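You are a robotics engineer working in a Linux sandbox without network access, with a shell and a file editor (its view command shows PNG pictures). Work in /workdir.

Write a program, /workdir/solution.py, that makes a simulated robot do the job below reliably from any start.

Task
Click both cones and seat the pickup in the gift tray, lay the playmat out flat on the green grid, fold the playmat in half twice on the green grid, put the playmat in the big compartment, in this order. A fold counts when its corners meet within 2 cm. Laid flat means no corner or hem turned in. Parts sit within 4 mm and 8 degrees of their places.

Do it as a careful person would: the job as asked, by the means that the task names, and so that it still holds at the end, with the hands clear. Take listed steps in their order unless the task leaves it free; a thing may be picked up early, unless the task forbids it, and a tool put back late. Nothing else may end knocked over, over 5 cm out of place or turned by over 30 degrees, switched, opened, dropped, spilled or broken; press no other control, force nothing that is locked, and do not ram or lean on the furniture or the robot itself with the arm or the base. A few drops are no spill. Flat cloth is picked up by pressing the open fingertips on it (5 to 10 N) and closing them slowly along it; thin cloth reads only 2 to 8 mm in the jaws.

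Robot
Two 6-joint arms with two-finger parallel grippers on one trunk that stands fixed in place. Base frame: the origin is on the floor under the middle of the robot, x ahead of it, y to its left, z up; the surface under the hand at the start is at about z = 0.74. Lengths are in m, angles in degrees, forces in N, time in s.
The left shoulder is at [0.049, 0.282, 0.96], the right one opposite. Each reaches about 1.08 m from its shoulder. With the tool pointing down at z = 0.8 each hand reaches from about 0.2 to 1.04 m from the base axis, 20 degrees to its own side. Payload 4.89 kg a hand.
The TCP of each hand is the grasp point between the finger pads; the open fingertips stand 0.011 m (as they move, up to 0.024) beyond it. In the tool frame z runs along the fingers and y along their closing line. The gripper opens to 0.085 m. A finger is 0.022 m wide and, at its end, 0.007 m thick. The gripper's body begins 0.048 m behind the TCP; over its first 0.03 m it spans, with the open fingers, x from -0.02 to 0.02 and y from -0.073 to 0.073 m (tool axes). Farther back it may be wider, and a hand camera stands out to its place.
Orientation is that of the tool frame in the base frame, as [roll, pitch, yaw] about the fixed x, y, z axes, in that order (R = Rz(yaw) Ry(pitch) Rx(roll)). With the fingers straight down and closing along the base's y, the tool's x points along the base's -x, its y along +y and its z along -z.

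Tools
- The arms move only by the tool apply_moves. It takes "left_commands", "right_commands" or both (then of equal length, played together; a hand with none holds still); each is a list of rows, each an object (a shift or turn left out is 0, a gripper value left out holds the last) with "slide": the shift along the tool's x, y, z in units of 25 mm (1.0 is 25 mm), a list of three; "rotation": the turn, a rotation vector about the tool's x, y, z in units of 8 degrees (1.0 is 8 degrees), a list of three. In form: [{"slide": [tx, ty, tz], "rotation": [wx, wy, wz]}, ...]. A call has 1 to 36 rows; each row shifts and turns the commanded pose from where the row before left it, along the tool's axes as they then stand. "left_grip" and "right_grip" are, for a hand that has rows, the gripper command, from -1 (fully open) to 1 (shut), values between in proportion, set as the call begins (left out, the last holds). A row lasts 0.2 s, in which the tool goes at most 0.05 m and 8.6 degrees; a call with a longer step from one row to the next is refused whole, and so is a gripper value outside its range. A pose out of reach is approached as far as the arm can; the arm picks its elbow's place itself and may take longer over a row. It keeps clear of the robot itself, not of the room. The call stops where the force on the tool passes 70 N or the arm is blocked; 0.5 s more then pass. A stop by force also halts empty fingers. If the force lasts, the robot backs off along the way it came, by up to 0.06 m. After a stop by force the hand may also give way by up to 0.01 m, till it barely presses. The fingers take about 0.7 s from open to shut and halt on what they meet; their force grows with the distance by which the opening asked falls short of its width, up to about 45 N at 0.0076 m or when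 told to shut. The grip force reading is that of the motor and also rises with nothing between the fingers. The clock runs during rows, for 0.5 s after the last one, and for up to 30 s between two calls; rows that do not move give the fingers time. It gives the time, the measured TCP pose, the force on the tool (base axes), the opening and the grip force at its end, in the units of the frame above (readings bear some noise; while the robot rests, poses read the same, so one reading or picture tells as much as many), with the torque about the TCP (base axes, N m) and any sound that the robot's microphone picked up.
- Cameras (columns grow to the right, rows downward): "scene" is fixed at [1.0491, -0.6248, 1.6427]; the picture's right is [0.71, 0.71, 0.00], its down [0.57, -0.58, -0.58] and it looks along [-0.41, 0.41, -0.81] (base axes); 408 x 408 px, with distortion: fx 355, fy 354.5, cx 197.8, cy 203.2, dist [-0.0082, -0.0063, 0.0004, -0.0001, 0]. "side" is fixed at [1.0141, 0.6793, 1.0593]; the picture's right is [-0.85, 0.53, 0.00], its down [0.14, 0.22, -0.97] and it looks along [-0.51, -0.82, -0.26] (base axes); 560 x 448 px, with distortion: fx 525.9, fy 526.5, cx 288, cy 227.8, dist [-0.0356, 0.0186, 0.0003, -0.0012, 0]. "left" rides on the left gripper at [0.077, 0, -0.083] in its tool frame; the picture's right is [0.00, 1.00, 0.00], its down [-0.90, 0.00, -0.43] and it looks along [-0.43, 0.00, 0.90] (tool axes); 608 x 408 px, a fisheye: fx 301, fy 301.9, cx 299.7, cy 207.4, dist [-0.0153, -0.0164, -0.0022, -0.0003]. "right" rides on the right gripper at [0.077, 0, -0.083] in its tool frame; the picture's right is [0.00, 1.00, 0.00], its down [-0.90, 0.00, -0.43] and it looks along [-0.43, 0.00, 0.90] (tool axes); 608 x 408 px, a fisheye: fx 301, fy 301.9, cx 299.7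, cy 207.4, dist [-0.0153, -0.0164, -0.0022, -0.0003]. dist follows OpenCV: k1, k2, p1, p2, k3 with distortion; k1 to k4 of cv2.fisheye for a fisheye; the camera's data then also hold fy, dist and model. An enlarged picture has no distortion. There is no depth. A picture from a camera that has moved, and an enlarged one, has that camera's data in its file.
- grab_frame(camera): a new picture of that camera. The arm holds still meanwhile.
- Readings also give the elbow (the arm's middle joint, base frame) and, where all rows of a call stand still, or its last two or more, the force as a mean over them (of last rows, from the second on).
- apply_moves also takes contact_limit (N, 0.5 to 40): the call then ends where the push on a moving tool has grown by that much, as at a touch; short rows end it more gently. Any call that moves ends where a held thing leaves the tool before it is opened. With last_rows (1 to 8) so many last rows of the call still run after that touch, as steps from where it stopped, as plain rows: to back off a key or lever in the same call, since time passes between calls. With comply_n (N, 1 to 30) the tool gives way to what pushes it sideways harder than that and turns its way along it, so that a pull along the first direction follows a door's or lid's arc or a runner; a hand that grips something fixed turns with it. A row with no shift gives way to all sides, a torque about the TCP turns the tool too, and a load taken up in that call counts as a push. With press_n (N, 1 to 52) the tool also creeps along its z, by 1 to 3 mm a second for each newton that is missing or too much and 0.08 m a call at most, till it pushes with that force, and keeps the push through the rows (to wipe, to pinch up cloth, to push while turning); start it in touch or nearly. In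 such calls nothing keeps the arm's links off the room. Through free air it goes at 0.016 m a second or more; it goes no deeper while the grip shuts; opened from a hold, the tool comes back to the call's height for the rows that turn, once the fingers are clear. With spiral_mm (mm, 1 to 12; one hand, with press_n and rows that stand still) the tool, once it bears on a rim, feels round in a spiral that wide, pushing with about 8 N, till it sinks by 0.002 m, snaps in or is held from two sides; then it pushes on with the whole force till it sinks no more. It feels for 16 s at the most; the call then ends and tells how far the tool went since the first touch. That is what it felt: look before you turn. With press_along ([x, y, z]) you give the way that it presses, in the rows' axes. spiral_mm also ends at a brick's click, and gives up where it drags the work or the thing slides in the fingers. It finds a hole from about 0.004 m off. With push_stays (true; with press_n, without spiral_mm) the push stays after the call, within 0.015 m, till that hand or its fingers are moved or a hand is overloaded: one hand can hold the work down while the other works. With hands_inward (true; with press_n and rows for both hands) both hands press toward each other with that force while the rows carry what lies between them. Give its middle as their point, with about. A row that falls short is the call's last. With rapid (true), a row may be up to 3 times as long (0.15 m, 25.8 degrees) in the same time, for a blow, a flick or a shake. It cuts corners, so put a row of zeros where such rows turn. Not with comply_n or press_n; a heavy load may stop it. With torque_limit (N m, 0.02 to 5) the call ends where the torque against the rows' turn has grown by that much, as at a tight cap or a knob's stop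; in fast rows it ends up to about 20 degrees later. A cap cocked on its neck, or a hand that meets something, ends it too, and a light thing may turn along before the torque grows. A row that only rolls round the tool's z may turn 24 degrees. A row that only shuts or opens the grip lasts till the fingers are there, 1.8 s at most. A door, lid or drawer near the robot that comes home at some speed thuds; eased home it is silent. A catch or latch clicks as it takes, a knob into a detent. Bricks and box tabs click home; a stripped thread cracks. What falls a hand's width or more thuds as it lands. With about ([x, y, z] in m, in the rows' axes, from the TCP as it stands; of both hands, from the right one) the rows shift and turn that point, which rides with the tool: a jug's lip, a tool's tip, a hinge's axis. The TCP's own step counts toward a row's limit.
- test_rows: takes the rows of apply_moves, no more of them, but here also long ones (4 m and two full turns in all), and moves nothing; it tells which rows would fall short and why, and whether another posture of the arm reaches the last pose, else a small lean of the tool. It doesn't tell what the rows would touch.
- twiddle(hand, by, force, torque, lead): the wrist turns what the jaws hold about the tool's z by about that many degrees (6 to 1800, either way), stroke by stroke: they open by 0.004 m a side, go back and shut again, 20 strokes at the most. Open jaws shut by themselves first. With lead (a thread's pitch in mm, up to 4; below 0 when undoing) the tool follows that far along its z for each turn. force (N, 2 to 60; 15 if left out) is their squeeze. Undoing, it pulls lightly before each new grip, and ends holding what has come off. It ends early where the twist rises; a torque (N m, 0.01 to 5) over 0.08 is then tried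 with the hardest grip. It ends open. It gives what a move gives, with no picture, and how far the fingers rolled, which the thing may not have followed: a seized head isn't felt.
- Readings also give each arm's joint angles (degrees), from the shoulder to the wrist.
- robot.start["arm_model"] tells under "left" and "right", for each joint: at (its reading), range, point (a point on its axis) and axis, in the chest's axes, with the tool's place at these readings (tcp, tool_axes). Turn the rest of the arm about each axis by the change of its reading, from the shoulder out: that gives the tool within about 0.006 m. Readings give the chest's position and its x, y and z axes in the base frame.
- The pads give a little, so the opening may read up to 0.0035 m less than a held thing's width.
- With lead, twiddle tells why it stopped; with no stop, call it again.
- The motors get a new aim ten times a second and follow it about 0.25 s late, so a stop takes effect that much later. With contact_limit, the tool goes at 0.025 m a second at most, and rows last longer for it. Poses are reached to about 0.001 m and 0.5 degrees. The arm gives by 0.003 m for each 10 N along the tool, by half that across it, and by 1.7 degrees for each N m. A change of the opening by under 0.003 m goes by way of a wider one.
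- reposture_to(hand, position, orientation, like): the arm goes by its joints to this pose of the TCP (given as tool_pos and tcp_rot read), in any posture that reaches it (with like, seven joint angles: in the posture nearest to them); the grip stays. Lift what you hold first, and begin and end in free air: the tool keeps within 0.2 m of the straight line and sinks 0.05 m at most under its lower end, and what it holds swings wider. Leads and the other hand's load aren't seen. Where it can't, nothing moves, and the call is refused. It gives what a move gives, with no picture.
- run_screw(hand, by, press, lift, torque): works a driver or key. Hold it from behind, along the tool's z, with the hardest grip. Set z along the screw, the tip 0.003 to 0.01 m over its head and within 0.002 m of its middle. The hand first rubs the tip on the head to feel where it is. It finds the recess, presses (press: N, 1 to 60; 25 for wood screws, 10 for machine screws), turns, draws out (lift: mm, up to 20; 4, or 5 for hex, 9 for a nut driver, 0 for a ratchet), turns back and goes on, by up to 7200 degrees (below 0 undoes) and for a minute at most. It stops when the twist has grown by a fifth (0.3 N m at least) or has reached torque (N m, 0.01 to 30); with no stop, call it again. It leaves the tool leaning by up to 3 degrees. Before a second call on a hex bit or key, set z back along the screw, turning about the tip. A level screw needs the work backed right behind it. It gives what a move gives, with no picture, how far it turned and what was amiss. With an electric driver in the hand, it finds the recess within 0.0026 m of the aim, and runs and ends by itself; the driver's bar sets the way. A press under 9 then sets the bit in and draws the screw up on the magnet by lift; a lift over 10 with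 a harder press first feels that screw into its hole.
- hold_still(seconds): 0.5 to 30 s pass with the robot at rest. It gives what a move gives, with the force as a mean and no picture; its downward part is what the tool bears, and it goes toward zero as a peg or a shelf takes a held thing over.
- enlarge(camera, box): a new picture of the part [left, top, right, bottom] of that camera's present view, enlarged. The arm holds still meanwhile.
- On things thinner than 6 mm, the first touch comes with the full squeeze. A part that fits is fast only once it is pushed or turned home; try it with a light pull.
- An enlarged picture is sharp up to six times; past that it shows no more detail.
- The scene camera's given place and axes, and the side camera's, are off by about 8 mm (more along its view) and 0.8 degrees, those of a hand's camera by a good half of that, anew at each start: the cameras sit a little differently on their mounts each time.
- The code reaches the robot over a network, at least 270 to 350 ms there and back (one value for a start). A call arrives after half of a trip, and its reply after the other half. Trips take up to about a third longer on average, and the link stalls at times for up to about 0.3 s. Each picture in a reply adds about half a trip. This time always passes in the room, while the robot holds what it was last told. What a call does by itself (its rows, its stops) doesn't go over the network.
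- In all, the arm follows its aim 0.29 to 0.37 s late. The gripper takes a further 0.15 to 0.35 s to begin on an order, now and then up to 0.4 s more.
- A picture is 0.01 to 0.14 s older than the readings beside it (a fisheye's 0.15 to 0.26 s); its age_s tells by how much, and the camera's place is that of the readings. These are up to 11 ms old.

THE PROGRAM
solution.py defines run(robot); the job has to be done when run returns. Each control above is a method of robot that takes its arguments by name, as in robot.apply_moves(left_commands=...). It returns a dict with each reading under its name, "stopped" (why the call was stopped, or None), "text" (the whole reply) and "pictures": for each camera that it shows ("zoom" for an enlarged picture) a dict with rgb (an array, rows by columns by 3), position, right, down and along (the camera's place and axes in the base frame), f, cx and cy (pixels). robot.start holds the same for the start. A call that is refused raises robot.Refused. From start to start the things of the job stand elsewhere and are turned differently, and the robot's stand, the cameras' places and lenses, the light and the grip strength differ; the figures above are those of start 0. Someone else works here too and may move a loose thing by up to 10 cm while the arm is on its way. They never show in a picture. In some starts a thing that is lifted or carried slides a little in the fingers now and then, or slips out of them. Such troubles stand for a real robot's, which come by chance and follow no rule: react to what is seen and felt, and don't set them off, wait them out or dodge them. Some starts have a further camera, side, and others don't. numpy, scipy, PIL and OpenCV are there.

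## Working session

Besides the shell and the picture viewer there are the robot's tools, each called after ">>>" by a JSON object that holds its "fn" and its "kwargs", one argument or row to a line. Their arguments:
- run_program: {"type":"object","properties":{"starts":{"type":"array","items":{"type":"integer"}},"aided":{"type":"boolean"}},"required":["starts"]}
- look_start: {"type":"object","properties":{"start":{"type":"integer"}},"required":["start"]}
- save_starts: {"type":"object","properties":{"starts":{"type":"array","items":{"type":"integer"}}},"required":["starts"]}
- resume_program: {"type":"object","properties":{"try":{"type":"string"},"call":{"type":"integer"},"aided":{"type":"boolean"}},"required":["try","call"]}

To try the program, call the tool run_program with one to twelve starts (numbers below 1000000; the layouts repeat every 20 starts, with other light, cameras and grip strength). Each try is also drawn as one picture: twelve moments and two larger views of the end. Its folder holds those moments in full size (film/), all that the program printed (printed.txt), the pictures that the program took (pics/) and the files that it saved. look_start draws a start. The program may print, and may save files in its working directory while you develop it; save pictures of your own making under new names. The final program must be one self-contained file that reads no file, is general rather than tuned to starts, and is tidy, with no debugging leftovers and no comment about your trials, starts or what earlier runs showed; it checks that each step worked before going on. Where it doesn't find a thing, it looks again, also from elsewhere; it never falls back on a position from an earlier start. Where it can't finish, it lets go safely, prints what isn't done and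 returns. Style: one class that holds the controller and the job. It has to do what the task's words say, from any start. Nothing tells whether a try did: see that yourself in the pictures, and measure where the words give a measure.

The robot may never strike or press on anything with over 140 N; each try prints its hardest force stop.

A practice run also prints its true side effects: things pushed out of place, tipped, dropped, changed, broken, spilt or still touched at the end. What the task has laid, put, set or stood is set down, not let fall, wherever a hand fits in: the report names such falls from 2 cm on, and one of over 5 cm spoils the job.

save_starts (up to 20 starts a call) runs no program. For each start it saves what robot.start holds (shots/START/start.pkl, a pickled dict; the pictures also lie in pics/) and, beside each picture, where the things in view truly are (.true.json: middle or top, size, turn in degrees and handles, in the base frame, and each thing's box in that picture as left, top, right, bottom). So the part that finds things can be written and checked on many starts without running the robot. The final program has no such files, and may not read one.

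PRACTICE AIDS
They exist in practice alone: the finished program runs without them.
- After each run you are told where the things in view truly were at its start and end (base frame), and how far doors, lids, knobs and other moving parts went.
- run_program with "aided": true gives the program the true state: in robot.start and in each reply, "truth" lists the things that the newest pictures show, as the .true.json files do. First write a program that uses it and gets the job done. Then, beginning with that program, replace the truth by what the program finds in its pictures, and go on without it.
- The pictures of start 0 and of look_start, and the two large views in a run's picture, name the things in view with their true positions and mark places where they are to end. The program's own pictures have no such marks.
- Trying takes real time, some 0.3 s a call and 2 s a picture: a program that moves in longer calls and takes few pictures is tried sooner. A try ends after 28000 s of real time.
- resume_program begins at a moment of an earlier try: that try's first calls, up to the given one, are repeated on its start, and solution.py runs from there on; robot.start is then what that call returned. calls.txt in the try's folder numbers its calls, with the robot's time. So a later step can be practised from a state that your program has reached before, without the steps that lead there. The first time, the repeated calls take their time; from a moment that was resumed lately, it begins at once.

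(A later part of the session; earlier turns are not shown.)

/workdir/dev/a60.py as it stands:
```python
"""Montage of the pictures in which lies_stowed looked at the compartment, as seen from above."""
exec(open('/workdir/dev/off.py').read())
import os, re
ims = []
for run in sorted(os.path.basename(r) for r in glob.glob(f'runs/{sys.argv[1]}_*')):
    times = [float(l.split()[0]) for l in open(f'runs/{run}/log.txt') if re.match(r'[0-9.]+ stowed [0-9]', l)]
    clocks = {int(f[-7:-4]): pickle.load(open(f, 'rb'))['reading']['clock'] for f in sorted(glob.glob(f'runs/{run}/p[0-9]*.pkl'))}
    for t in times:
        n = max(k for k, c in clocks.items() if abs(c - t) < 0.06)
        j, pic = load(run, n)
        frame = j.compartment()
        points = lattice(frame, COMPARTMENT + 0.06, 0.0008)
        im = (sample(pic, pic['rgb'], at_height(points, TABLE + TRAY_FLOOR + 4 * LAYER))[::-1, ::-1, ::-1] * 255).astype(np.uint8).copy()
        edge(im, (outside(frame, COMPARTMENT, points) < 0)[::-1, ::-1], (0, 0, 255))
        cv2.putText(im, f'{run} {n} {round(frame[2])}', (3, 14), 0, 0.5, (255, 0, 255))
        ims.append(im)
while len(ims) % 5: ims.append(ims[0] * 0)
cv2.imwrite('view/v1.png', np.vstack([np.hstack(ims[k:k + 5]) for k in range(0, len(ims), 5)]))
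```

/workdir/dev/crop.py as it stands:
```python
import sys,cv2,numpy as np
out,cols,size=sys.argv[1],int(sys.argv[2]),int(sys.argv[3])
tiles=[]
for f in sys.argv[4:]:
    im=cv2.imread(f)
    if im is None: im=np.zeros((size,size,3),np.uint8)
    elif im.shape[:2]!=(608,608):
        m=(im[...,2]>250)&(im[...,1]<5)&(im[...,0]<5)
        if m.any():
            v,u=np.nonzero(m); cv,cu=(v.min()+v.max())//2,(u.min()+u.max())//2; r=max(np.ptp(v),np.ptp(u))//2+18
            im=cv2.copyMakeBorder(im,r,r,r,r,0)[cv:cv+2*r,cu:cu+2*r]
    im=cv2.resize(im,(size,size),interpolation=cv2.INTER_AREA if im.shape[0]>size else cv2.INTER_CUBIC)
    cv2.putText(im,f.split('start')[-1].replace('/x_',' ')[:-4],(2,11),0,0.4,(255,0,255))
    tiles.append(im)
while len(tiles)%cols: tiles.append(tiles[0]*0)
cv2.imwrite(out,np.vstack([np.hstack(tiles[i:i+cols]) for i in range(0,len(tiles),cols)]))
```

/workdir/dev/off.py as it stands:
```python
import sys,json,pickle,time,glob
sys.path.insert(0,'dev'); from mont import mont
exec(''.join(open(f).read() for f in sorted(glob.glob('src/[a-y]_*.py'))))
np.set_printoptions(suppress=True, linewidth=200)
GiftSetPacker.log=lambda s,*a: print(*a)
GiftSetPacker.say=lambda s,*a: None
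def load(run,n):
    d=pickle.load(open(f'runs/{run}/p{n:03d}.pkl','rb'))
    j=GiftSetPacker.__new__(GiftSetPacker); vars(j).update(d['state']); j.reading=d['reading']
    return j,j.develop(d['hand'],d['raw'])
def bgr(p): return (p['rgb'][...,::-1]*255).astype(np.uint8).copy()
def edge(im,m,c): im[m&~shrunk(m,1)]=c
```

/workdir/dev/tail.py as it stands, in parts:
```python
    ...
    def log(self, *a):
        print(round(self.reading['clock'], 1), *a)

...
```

View /workdir/view/v1.png

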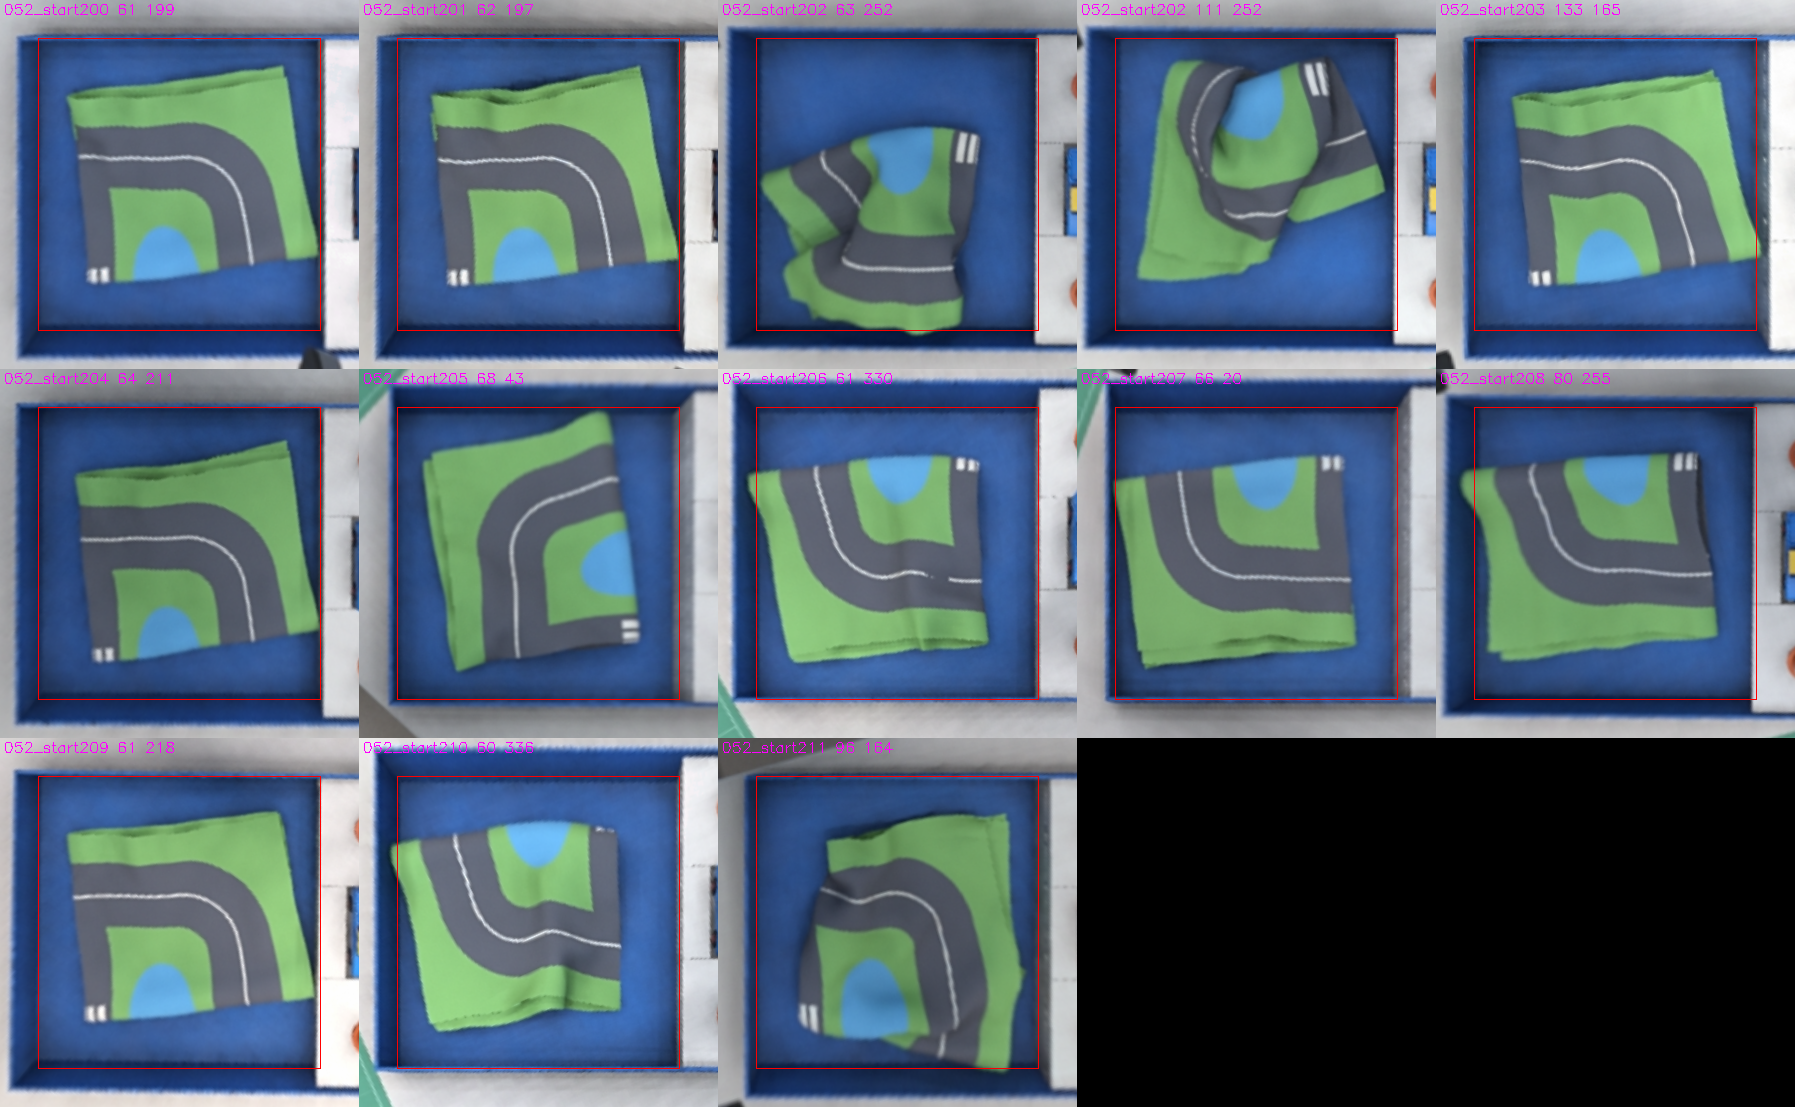

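```bash
cd /workdir; for s in $(seq 200 211); do echo "== $s"; awk '/stow plan/{f=1} /stowed [0-9]/{f=0} f' runs/052_start$s/log.txt | grep -E "clamped|stance|SLIP" | cut -c1-150; done; echo; sed -n '/372.3 folded/,/START OVER/p' runs/052_start202/log.txt | cut -c1-170;  ls runs/052_start202/ | grep x_; ls runs/052_start202/film
```

```text
== 200
425.7 stance {'right': (42, 0)} {'right': np.float64(-0.05744438253376711)}
445.8 clamped right [0.3622, -0.0569, 0.7646, 90.0, 0.0, -42.9] F [1.8, 0.3, 7.1] w 0.005 gf 27.2 []
== 201
446.4 stance {'right': (42, 0)} {'right': np.float64(-0.06721653615060763)}
467.1 clamped right [0.4605, -0.0664, 0.7655, 90.017, -0.3169, -42.5997] F [2.3, -0.3, 7.8] w 0.0048 gf 38.6 []
== 202
443.0 stance {'right': (42, 0)} {'right': np.float64(-0.06581261406930361)}
462.8 clamped right [0.3615, -0.0659, 0.7622, 90.017, -0.3169, -42.5997] F [1.1, -0.4, 3.6] w 0.0069 gf 16.1 []
981.2 stance {'right': (42, 0)} {'right': np.float64(-0.03625594506931049)}
1001.6 clamped right [0.3622, -0.0359, 0.7646, 90.0226, 0.2361, -42.2997] F [2.5, -0.4, 7.1] w 0.0029 gf 22.8 []
== 203
1092.6 stance {'right': (42, 0)} {'right': np.float64(-0.020388318025134376)}
1111.8 clamped right [0.4615, -0.0196, 0.7643, 89.5606, -0.2197, -42.9995] F [2.4, 0.0, 6.8] w 0.0047 gf 40.9 []
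== 204
432.2 stance {'right': (42, 0)} {'right': np.float64(-0.032153838951093076)}
452.1 clamped right [0.3609, -0.0324, 0.7641, 90.1, 0.0744, -42.5999] F [1.6, 0.2, 5.4] w 0.0051 gf 24.1 []
== 205
448.4 stance {'right': (42, 0)} {'right': np.float64(-0.022047858723369777)}
468.0 clamped right [0.3103, -0.022, 0.7631, 89.8, -0.1477, -42.2997] F [1.7, 0.2, 3.2] w 0.0061 gf 7.8 []
== 206
414.1 stance {'right': (42, 0)} {'right': np.float64(-0.04244620523929637)}
433.9 clamped right [0.4114, -0.0418, 0.764, 90.1, 0.0744, -42.5999] F [1.2, -0.7, 5.8] w 0.0051 gf 23.8 []
== 207
429.1 stance {'right': (42, 0)} {'right': np.float64(-0.11996655327551295)}
448.1 clamped right [0.412, -0.1201, 0.7652, 90.2, 0.1494, -42.7997] F [1.7, 0.1, 7.1] w 0.0045 gf 42.8 []
== 208
619.4 stance {'right': (42, 0)} {'right': np.float64(-0.06018362175764053)}
639.2 clamped right [0.3614, -0.061, 0.7629, 89.723, 0.0157, -42.1004] F [0.7, -0.8, 1.9] w 0.0061 gf 4.5 []
== 209
420.2 stance {'right': (42, 0)} {'right': np.float64(-0.04531406140304645)}
440.1 clamped right [0.3116, -0.0452, 0.7634, 90.2934, -0.3318, -42.3011] F [0.6, 0.1, 3.8] w 0.0047 gf 21.0 []
== 210
404.0 stance {'right': (42, 0)} {'right': np.float64(-0.03220929758127137)}
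423.2 clamped right [0.4111, -0.0325, 0.7648, 89.6615, -0.1391, -42.0999] F [0.6, 0.7, 6.4] w 0.0041 gf 39.5 []
== 211
850.9 stance {'right': (42, 0)} {'right': np.float64(-0.03929597594448111)}
870.1 clamped right [0.4601, -0.0393, 0.7639, 90.0, 0.0, -42.0] F [0.9, 0.6, 3.0] w 0.0032 gf 26.4 []

372.3 folded [[0.151, 0.178], [0.147, 0.172]] [0.024 0.062] [0.157 0.186]
391.0 steered right [0.5095, -0.1075, 0.759, -90.1995, -0.201, -0.2993] F [-0.3, 1.9, 7.7] w 0.0712 gf 2.7 []
397.1 misses {-1: np.float64(-0.09699660006414323), 1: np.float64(-0.06511095445227671)}
411.1 steered right [0.4212, -0.1035, 0.7591, -10.6997, 0.024, -0.4116] F [1.3, -2.4, 7.6] w 0.0707 gf 1.5 []
416.6 misses {-1: np.float64(-0.00809991311310232), 1: np.float64(-0.01180930584412071)}
429.5 steered right [0.4225, -0.0905, 0.7592, 1.4, 0.0049, -0.1999] F [2.1, 0.6, 8.0] w 0.0711 gf 2.0 []
434.9 misses {-1: np.float64(0.0005954678559914051), 1: np.float64(0.0005999295530133564)}
STATE twisted call 206 clock 434.9 wall 1537
443.0 stow plan -108 [  0.625  -0.501 251.577]
443.0 stance {'right': (42, 0)} {'right': np.float64(-0.06581261406930361)}
462.8 clamped right [0.3615, -0.0659, 0.7622, 90.017, -0.3169, -42.5997] F [1.1, -0.4, 3.6] w 0.0069 gf 16.1 []
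STATE stowed call 223 clock 482.4 wall 1784
488.1 stowed 2022 [0.152 0.161] 0.001
488.1 START OVER
x_01_scan1.png
x_02_scan1.png
x_03_scan1.png
x_04_scan1.png
x_05_scan2.png
x_06_scan2.png
x_07_mid0.png
x_08_mid0.png
x_09_scan4.png
x_10_scan4.png
x_11_scan4.png
x_12_scan4.png
x_15_scan1.png
x_16_scan1.png
x_17_scan1.png
x_18_scan1.png
x_19_scan1.png
x_20_scan1.png
x_21_scan1.png
x_22_scan1.png
x_23_scan1.png
x_24_scan1.png
x_25_scan1.png
x_26_scan2.png
x_27_scan2.png
x_28_scan2.png
x_29_mid0.png
x_30_mid0.png
x_31_scan4.png
x_32_scan4.png
x_33_scan4.png
00_0s.png
01_45s.png
02_85s.png
03_121s.png
04_186s.png
05_263s.png
06_330s.png
07_459s.png
08_640s.png
09_794s.png
10_932s.png
11_1056s.png
```

```bash
cd /workdir; for s in 200 202 205 208 211; do echo $s $(grep -E "grasp|pinched|wall r|clamped" runs/052_start$s/log.txt | sed -E 's/.* w ([0-9.]+) gf ([0-9.]+).*/\1:\2/' | head -14 | tr '\n' ' '); done; python3 dev/crop.py view/v1.png 5 360 runs/052_start202/x_{09,10,11,12}_scan4.png runs/052_start202/film/07_459s.png runs/052_start202/x_{28_scan2,31_scan4,32_scan4,33_scan4}.png runs/052_start202/film/11_1056s.png $(ls runs/052_start211/x_*scan2.png | head -2) $(ls runs/052_start211/x_*scan4.png)
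```

```text
200 0.0154:27.3 0.0144:26.4 0.0288:26.7 0.0026:22.7 0.0022:26.3 0.0024:20.2 0.0019:26.5 0.0021:19.0 0.0032:26.8 0.0028:26.4 0.005:27.2 0.0027:22.6
202 0.015:22.8 0.0149:22.7 0.0287:22.8 0.0034:18.4 0.0026:21.9 0.0024:22.9 0.0025:22.1 0.0023:23.0 0.0031:23.0 0.0032:22.9 0.0069:16.1 0.0039:22.5 0.0031:22.9 0.0029:22.8
205 0.0157:26.1 0.0149:25.6 0.0146:25.8 0.0289:25.8 0.003:21.4 0.0027:25.1 0.0018:26.1 0.0018:25.5 0.0025:25.4 0.0028:26.5 0.003:25.5 0.0061:7.8 0.003:21.6
208 0.0144:32.5 0.0146:33.0 0.0288:32.9 0.0289:32.7 0.0028:28.4 0.0082:11.4 0.0023:25.3 0.0019:20.4 0.0024:24.5 0.0024:33.1 0.0024:30.6 0.0028:33.2 0.003:32.7 0.0061:4.5
211 0.0148:25.5 0.0:21.0 0.0145:25.4 0.0289:25.9 0.0029:22.0 0.0099:15.7 0.0025:25.9 0.0023:25.4 0.002:24.5 0.0028:25.4 0.0059:3.4 0.004:25.9 0.0107:15.5 0.0056:2.6
```

View /workdir/view/v1.png

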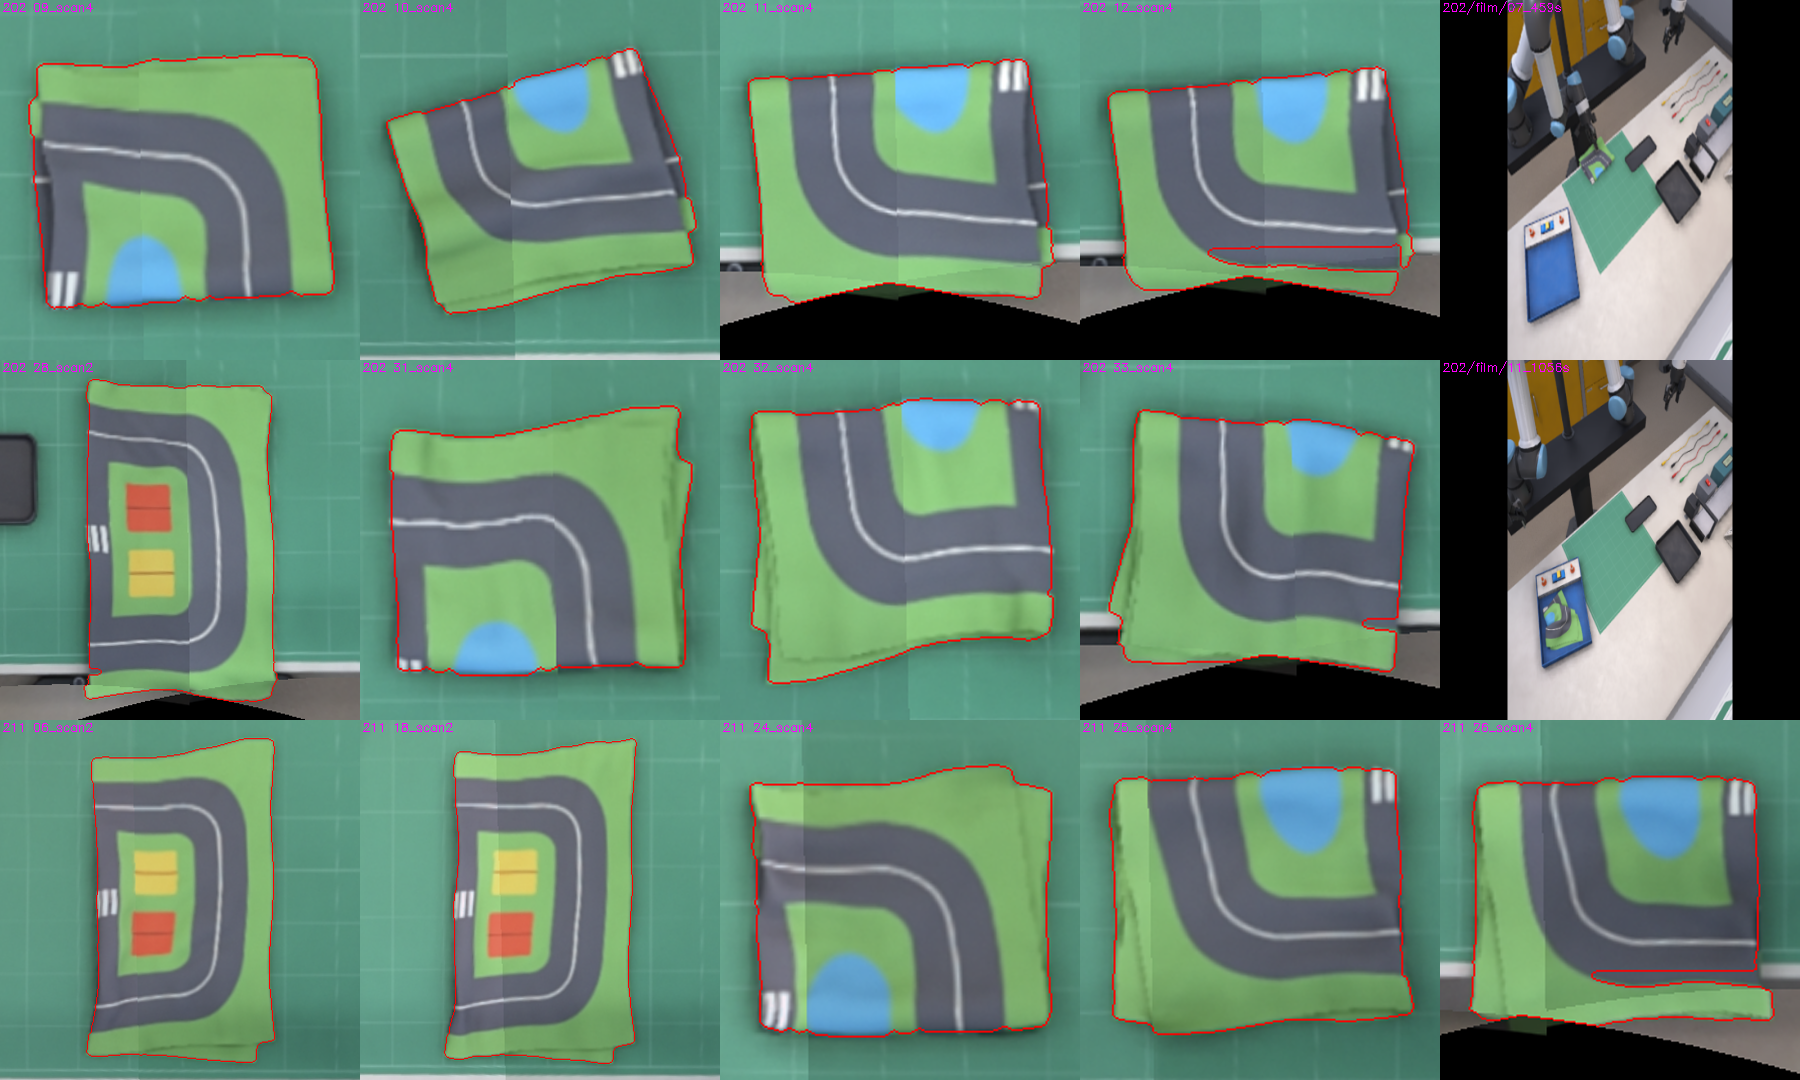

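```bash
cd /workdir; for s in $(seq 200 211); do echo $s $(grep -E "lopsided" runs/052_start$s/log.txt | sed -E 's/np.float64//g; s/([0-9]\.[0-9]{4})[0-9]+/\1/g' | cut -d' ' -f3- | tr '\n' ' '); done; sed -n '/208.3 spread plan/,/338.5 START/p' runs/052_start211/log.txt | grep -v STATE | cut -c1-190; python3 dev/crop.py view/v2.png 6 300 $(ls runs/052_start211/x_*scan1.png | head -6)  $(ls runs/052_start203/x_*scan1.png | head -24); python3 dev/a60.py 050
```

```text
200 {-1: (-0.0020), 1: (0.0060)} [0.0019, 0.0021]
201 {-1: (-0.0020), 1: (0.0040)} [0.0024, 0.0022]
202 {-1: (-0.0020), 1: (0.0080)} [0.0025, 0.0023] {1: (-0.0080), -1: (0.0010)} [0.0024, 0.0022]
203 {-1: (0.0040), 1: (0.0090)} [0.0023, 0.0025]
204 {-1: (0.0), 1: (0.0060)} [0.0025, 0.0027]
205 {-1: (-0.0020), 1: (0.0090)} [0.0018, 0.0025]
206 {-1: (-0.0020), 1: (0.0030)} [0.0026, 0.0022]
207 {-1: (-0.0020), 1: (0.0080)} [0.0025, 0.0023]
208 {-1: (-0.0030), 1: (0.0)} [0.0024, 0.0024]
209 {-1: (-0.0010), 1: (0.0040)} [0.0025, 0.0024]
210 {-1: (-0.0010), 1: (0.0070)} [0.0019, 0.0026]
211 {-1: (0.0020), 1: (-0.0060)} [0.0023, 0.002] {1: (-0.0120), -1: (-0.0050)} [0.0023, 0.0022]
208.3 spread plan 0.14 26 0 (np.False_, -0.011, np.float64(126.63201467387955)) {-1: array([ 0.858, -0.135]), 1: array([0.752, 0.085])}
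228.5 pinched left [0.7514, 0.0847, 0.7716, -70.5999, -0.0611, -0.1275] F [0.3, -1.1, 0.3] w 0.0099 gf 15.7 []
228.5 pinched right [0.8585, -0.1351, 0.7718, -55.8997, 0.0854, -0.3045] F [-0.6, -0.6, 0.0] w 0.0025 gf 25.9 []
235.6 stretched 0.125
258.1 flatness [ 0.693 -0.067 -0.185] [0.36  0.309] 0.961 [0.06  0.057 0.06  0.059] 0.023 -0.024 True True
258.1 tauten 0.024 2 3 0.01
258.1 rub [[[0.845, 0.067], [0.859, 0.067]], [[0.555, 0.067], [0.537, 0.067]]] {'left': array([-90.,   0.,   0.]), 'right': array([90.,  0.,  0.])}
270.8 rubbed left [0.8595, 0.068, 0.7655, -90.0, 0.0, 0.1] F [-1.4, -0.7, 5.1] w 0.0024 gf 0.0 []
270.8 rubbed right [0.5363, 0.067, 0.7657, 90.3, -0.0, 0.0] F [-0.9, -0.2, 2.4] w 0.0012 gf 0.8 []
276.3 flatness [ 0.698 -0.068 -0.373] [0.37  0.307] 0.988 [0.06  0.057 0.066 0.057] 0.023 -0.024 True True
276.3 tauten 0.011 1 2 0.017
276.3 rub [[[0.85, -0.186], [0.86, -0.194]], [[0.549, 0.067], [0.541, 0.074]]] {'left': array([50.,  0.,  0.]), 'right': array([50.,  0.,  0.])}
288.9 rubbed left [0.5412, 0.0733, 0.7659, 50.1003, -0.2817, -0.0251] F [0.8, -0.2, 2.0] w 0.0031 gf 0.2 []
288.9 rubbed right [0.8599, -0.1942, 0.7655, 49.8998, 0.0523, 0.2174] F [-1.8, 1.6, 5.5] w 0.0018 gf 0.0 []
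293.6 flatness [ 0.699 -0.066 -0.179] [0.361 0.306] 0.977 [0.061 0.059 0.064 0.059] 0.023 -0.029 True True
293.6 tauten 0.006 0 3 -0.001
293.6 fold plan 180 (-0.01, np.float64(179.18719769891834))
313.1 pinched left [0.7008, 0.0534, 0.7715, 89.6997, 0.2995, -0.1016] F [-0.2, 0.3, 0.0] w 0.0023 gf 25.4 []
313.1 pinched right [0.6992, -0.199, 0.771, 89.6003, -0.1021, -0.2993] F [-0.9, 0.5, 0.2] w 0.002 gf 24.5 []
315.1 lopsided {-1: np.float64(0.0020000000000000018), 1: np.float64(-0.006000000000000005)} [0.0023, 0.002]
338.5 folded [[0.291, 0.165], [0.316, 0.178]] [0.062 0.064] [0.186 0.32 ]
338.5 START OVER
```

View /workdir/view/v2.png

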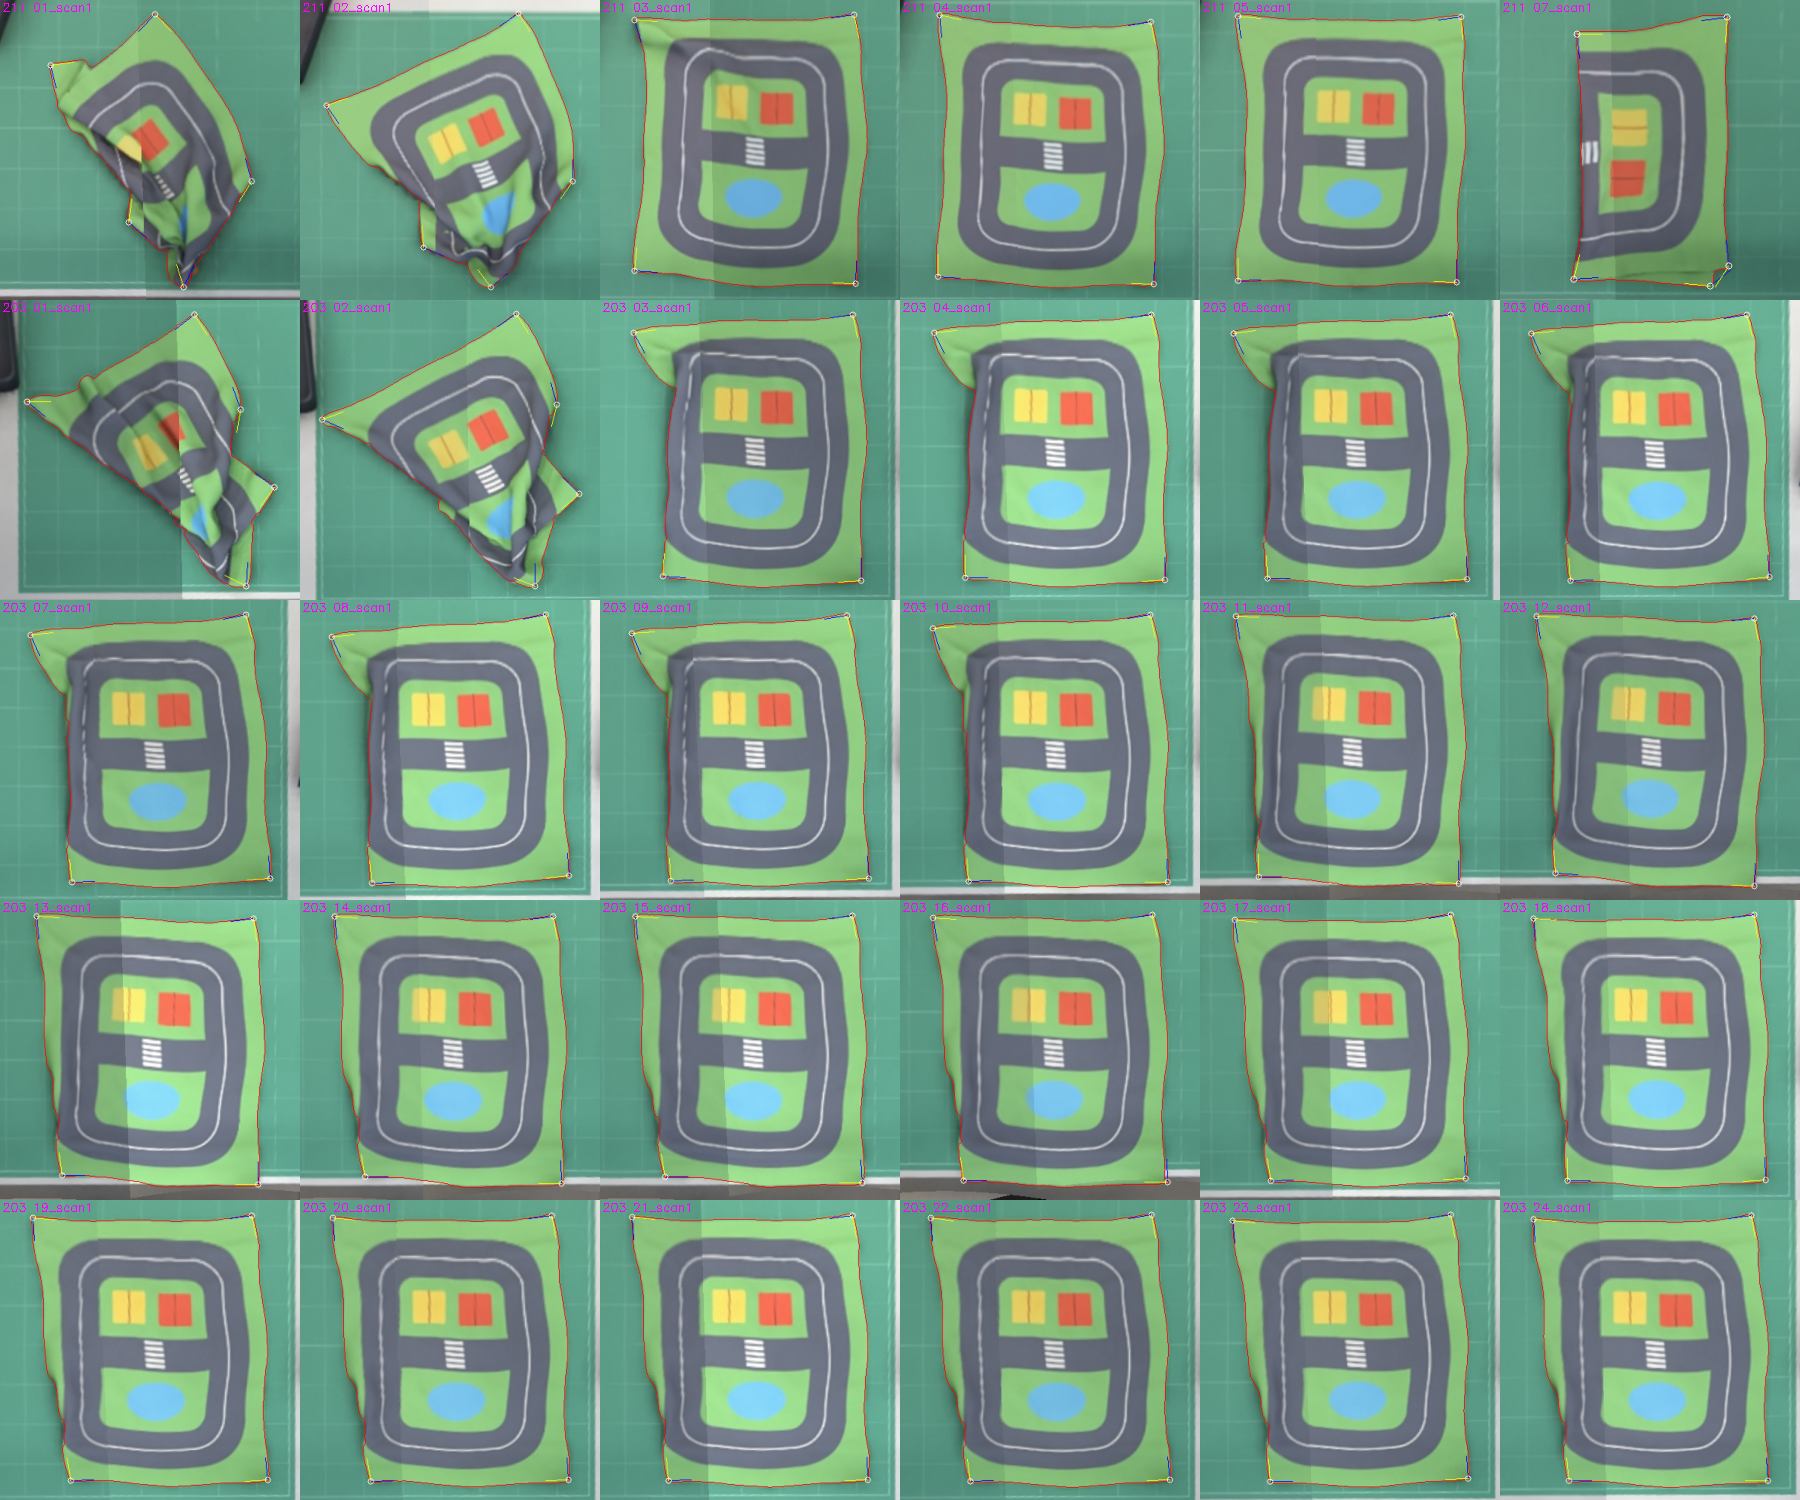

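View /workdir/view/v1.png

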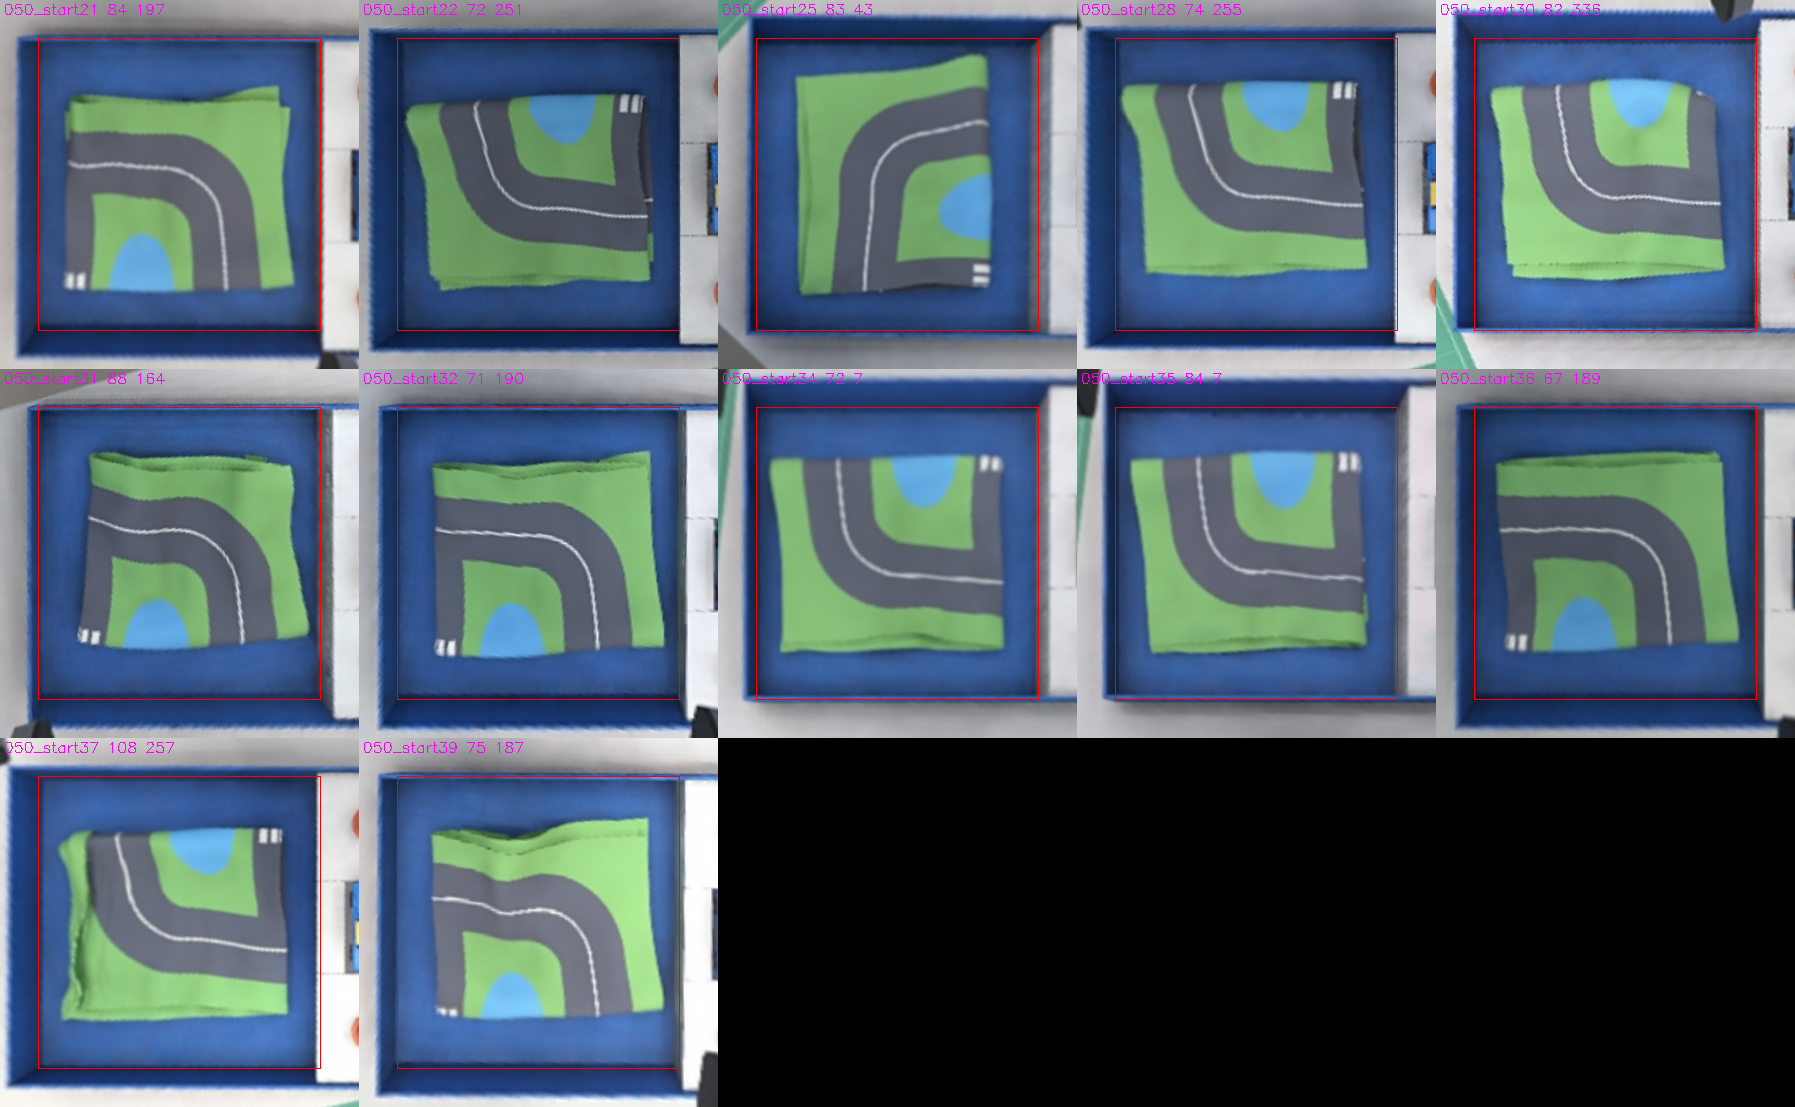

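```bash
cd /workdir; cat > dev/a61.py <<'EOF'
import glob, re, sys, numpy as np, ast
np.set_printoptions(suppress=True, linewidth=200)
rows = []
for f in sorted(glob.glob('runs/04[3-9]_*/log.txt') + glob.glob('runs/05*/log.txt')):
    lop = way = flat = None
    for l in open(f):
        l = l.replace('np.float64', '')
        if ' fold plan ' in l: way = int(l.split()[3])
        if ' flat TRUE' in l: flat = np.array(ast.literal_eval(l[l.index('[['):l.index(']]') + 2]))
        if ' lopsided ' in l: lop = eval(l[l.index('{'):l.index('}') + 1]); wid = l[l.index('} ') + 2:].strip()
        if ' fold1 TRUE' in l and lop:
            c = np.array(ast.literal_eval(l[l.index('[['):l.index(']]') + 2]))
            o = np.argsort(c[:, 0]); near, far = o[:2], o[2:]
            top = lambda p: p[np.argsort(c[p, 2])]
            n, fr = top(near), top(far)
            dn, df = (c[n[1]] - c[n[0]])[:2], (c[fr[1]] - c[fr[0]])[:2]
            eL, eR = [1000 * v for v in lop.values()]
            pend = (f[5:16], way, round(eL), round(eR), round(eR - eL), dn, df, wid)
            rows.append([way, eL, eR, *dn, *df]); lop = None
        if ' folded ' in l and rows and 'pend' in dir() and pend:
            print(*pend, l.split('folded')[1].strip()); pend = None
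rows = np.array(rows, float); r = rows[(np.abs(np.abs(rows[:, 0]) - 180) < 30) & (np.abs(rows[:, 3:]).max(1) < 35)]
print(len(r))
for name, y in (('shear', (r[:, 3] + r[:, 5]) / 2), ('dy near', r[:, 4]), ('dy far', r[:, 6])):
    A = np.c_[np.ones(len(r)), r[:, 1], r[:, 2]]; x = np.linalg.lstsq(A, y, rcond=None)[0]
    print(name, x.round(2), 'sd', y.std().round(1), 'resid', (y - A @ x).std().round(1))
EOF
python3 dev/a61.py
```

```text
047_start39 187 1 6 5 [-1  0] [ 3 -5] [0.0025, 0.0021] [[0.146, 0.176], [0.141, 0.175]] [0.023 0.062] [0.153 0.183]
050_start21 178 1 -2 -3 [ 13 -10] [15 -3] [0.0026, 0.0026] [[0.291, 0.163], [0.309, 0.179]] [0.062 0.066] [0.183 0.314]
050_start22 184 -3 5 8 [3 2] [ 4 -5] [0.0024, 0.0024] [[0.295, 0.175], [0.297, 0.178]] [0.061 0.066] [0.184 0.31 ]
050_start25 189 0 2 2 [1 0] [ 3 -8] [0.0025, 0.0027] [[0.301, 0.173], [0.296, 0.173]] [0.06  0.064] [0.18  0.309]
050_start28 190 0 5 5 [2 1] [ 5 -4] [0.0023, 0.0023] [[0.297, 0.177], [0.295, 0.178]] [0.06  0.064] [0.184 0.309]
050_start30 180 0 6 6 [ 0 -2] [ 3 -6] [0.0024, 0.0025] [[0.301, 0.173], [0.297, 0.175]] [0.061 0.064] [0.183 0.311]
050_start31 180 0 5 5 [ 3 -2] [ 9 -1] [0.002, 0.0025] [[0.301, 0.174], [0.298, 0.172]] [0.061 0.063] [0.182 0.311]
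050_start32 182 -6 -1 5 [ 3 -5] [ 4 -8] [0.0021, 0.0023] [[0.303, 0.172], [0.296, 0.175]] [0.059 0.062] [0.18  0.314]
050_start34 186 -1 10 11 [3 1] [ 4 -4] [0.0024, 0.0021] [[0.291, 0.176], [0.3, 0.176]] [0.061 0.066] [0.187 0.31 ]
050_start35 5 8 3 -5 [5 0] [ 7 -5] [0.0025, 0.0025] [[0.293, 0.171], [0.301, 0.178]] [0.063 0.064] [0.183 0.309]
050_start36 184 0 4 4 [0 0] [-1 -4] [0.0023, 0.0024] [[0.295, 0.176], [0.296, 0.175]] [0.06  0.063] [0.185 0.311]
050_start37 184 14 5 -9 [-14  -1] [16 15] [0.0024, 0.0025] [[0.297, 0.173], [0.312, 0.159]] [0.069 0.063] [0.187 0.319]
050_start37 93 4 -1 -5 [ -3 -32] [ 13 -24] [0.0022, 0.0019] [[0.298, 0.172], [0.297, 0.175]] [0.061 0.064] [0.18  0.309]
050_start39 181 -1 8 9 [1 3] [ 4 -5] [0.0026, 0.0023] [[0.298, 0.179], [0.299, 0.179]] [0.063 0.066] [0.187 0.311]
051_start21 181 -4 7 11 [ 3 -1] [  5 -10] [0.0022, 0.0023] [[0.304, 0.174], [0.297, 0.176]] [0.06  0.065] [0.182 0.313]
051_start22 177 2 1 -1 [5 0] [ 7 -4] [0.0025, 0.0021] [[0.3, 0.174], [0.298, 0.175]] [0.062 0.063] [0.184 0.313]
051_start23 182 0 3 3 [0 1] [ 2 -9] [0.0023, 0.0024] [[0.297, 0.175], [0.298, 0.175]] [0.06  0.066] [0.183 0.312]
051_start31 178 0 0 0 [ 12 -11] [13 -4] [0.0022, 0.0022] [[0.295, 0.163], [0.306, 0.177]] [0.059 0.066] [0.181 0.311]
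051_start32 181 -1 3 4 [ 6 -7] [ 5 -8] [0.002, 0.0022] [[0.302, 0.173], [0.294, 0.174]] [0.058 0.063] [0.18  0.314]
051_start34 180 3 1 -2 [ 4 -4] [  4 -10] [0.0022, 0.0022] [[0.303, 0.172], [0.296, 0.174]] [0.06  0.065] [0.181 0.312]
051_start35 180 -2 0 2 [2 0] [ 5 -6] [0.0025, 0.0024] [[0.299, 0.175], [0.298, 0.178]] [0.061 0.066] [0.184 0.315]
051_start36 181 -1 6 7 [-1  2] [ 0 -6] [0.0025, 0.0027] [[0.29, 0.176], [0.296, 0.174]] [0.059 0.064] [0.186 0.31 ]
051_start37 177 -2 6 8 [ 2 -1] [ 5 -4] [0.0023, 0.0027] [[0.297, 0.175], [0.298, 0.177]] [0.059 0.066] [0.185 0.312]
051_start38 183 3 10 7 [-1  0] [ 2 -6] [0.0019, 0.0026] [[0.294, 0.174], [0.297, 0.177]] [0.06  0.065] [0.184 0.309]
051_start39 183 -2 9 11 [2 0] [ 4 -8] [0.0023, 0.0029] [[0.302, 0.177], [0.3, 0.178]] [0.061 0.066] [0.186 0.314]
31
shear [ 5.72 -0.08 -0.51] sd 3.2 resid 2.7
dy near [-3.92 -0.03  0.61] sd 3.2 resid 2.6
dy far [-5.74  1.03  0.09] sd 4.5 resid 3.0
```

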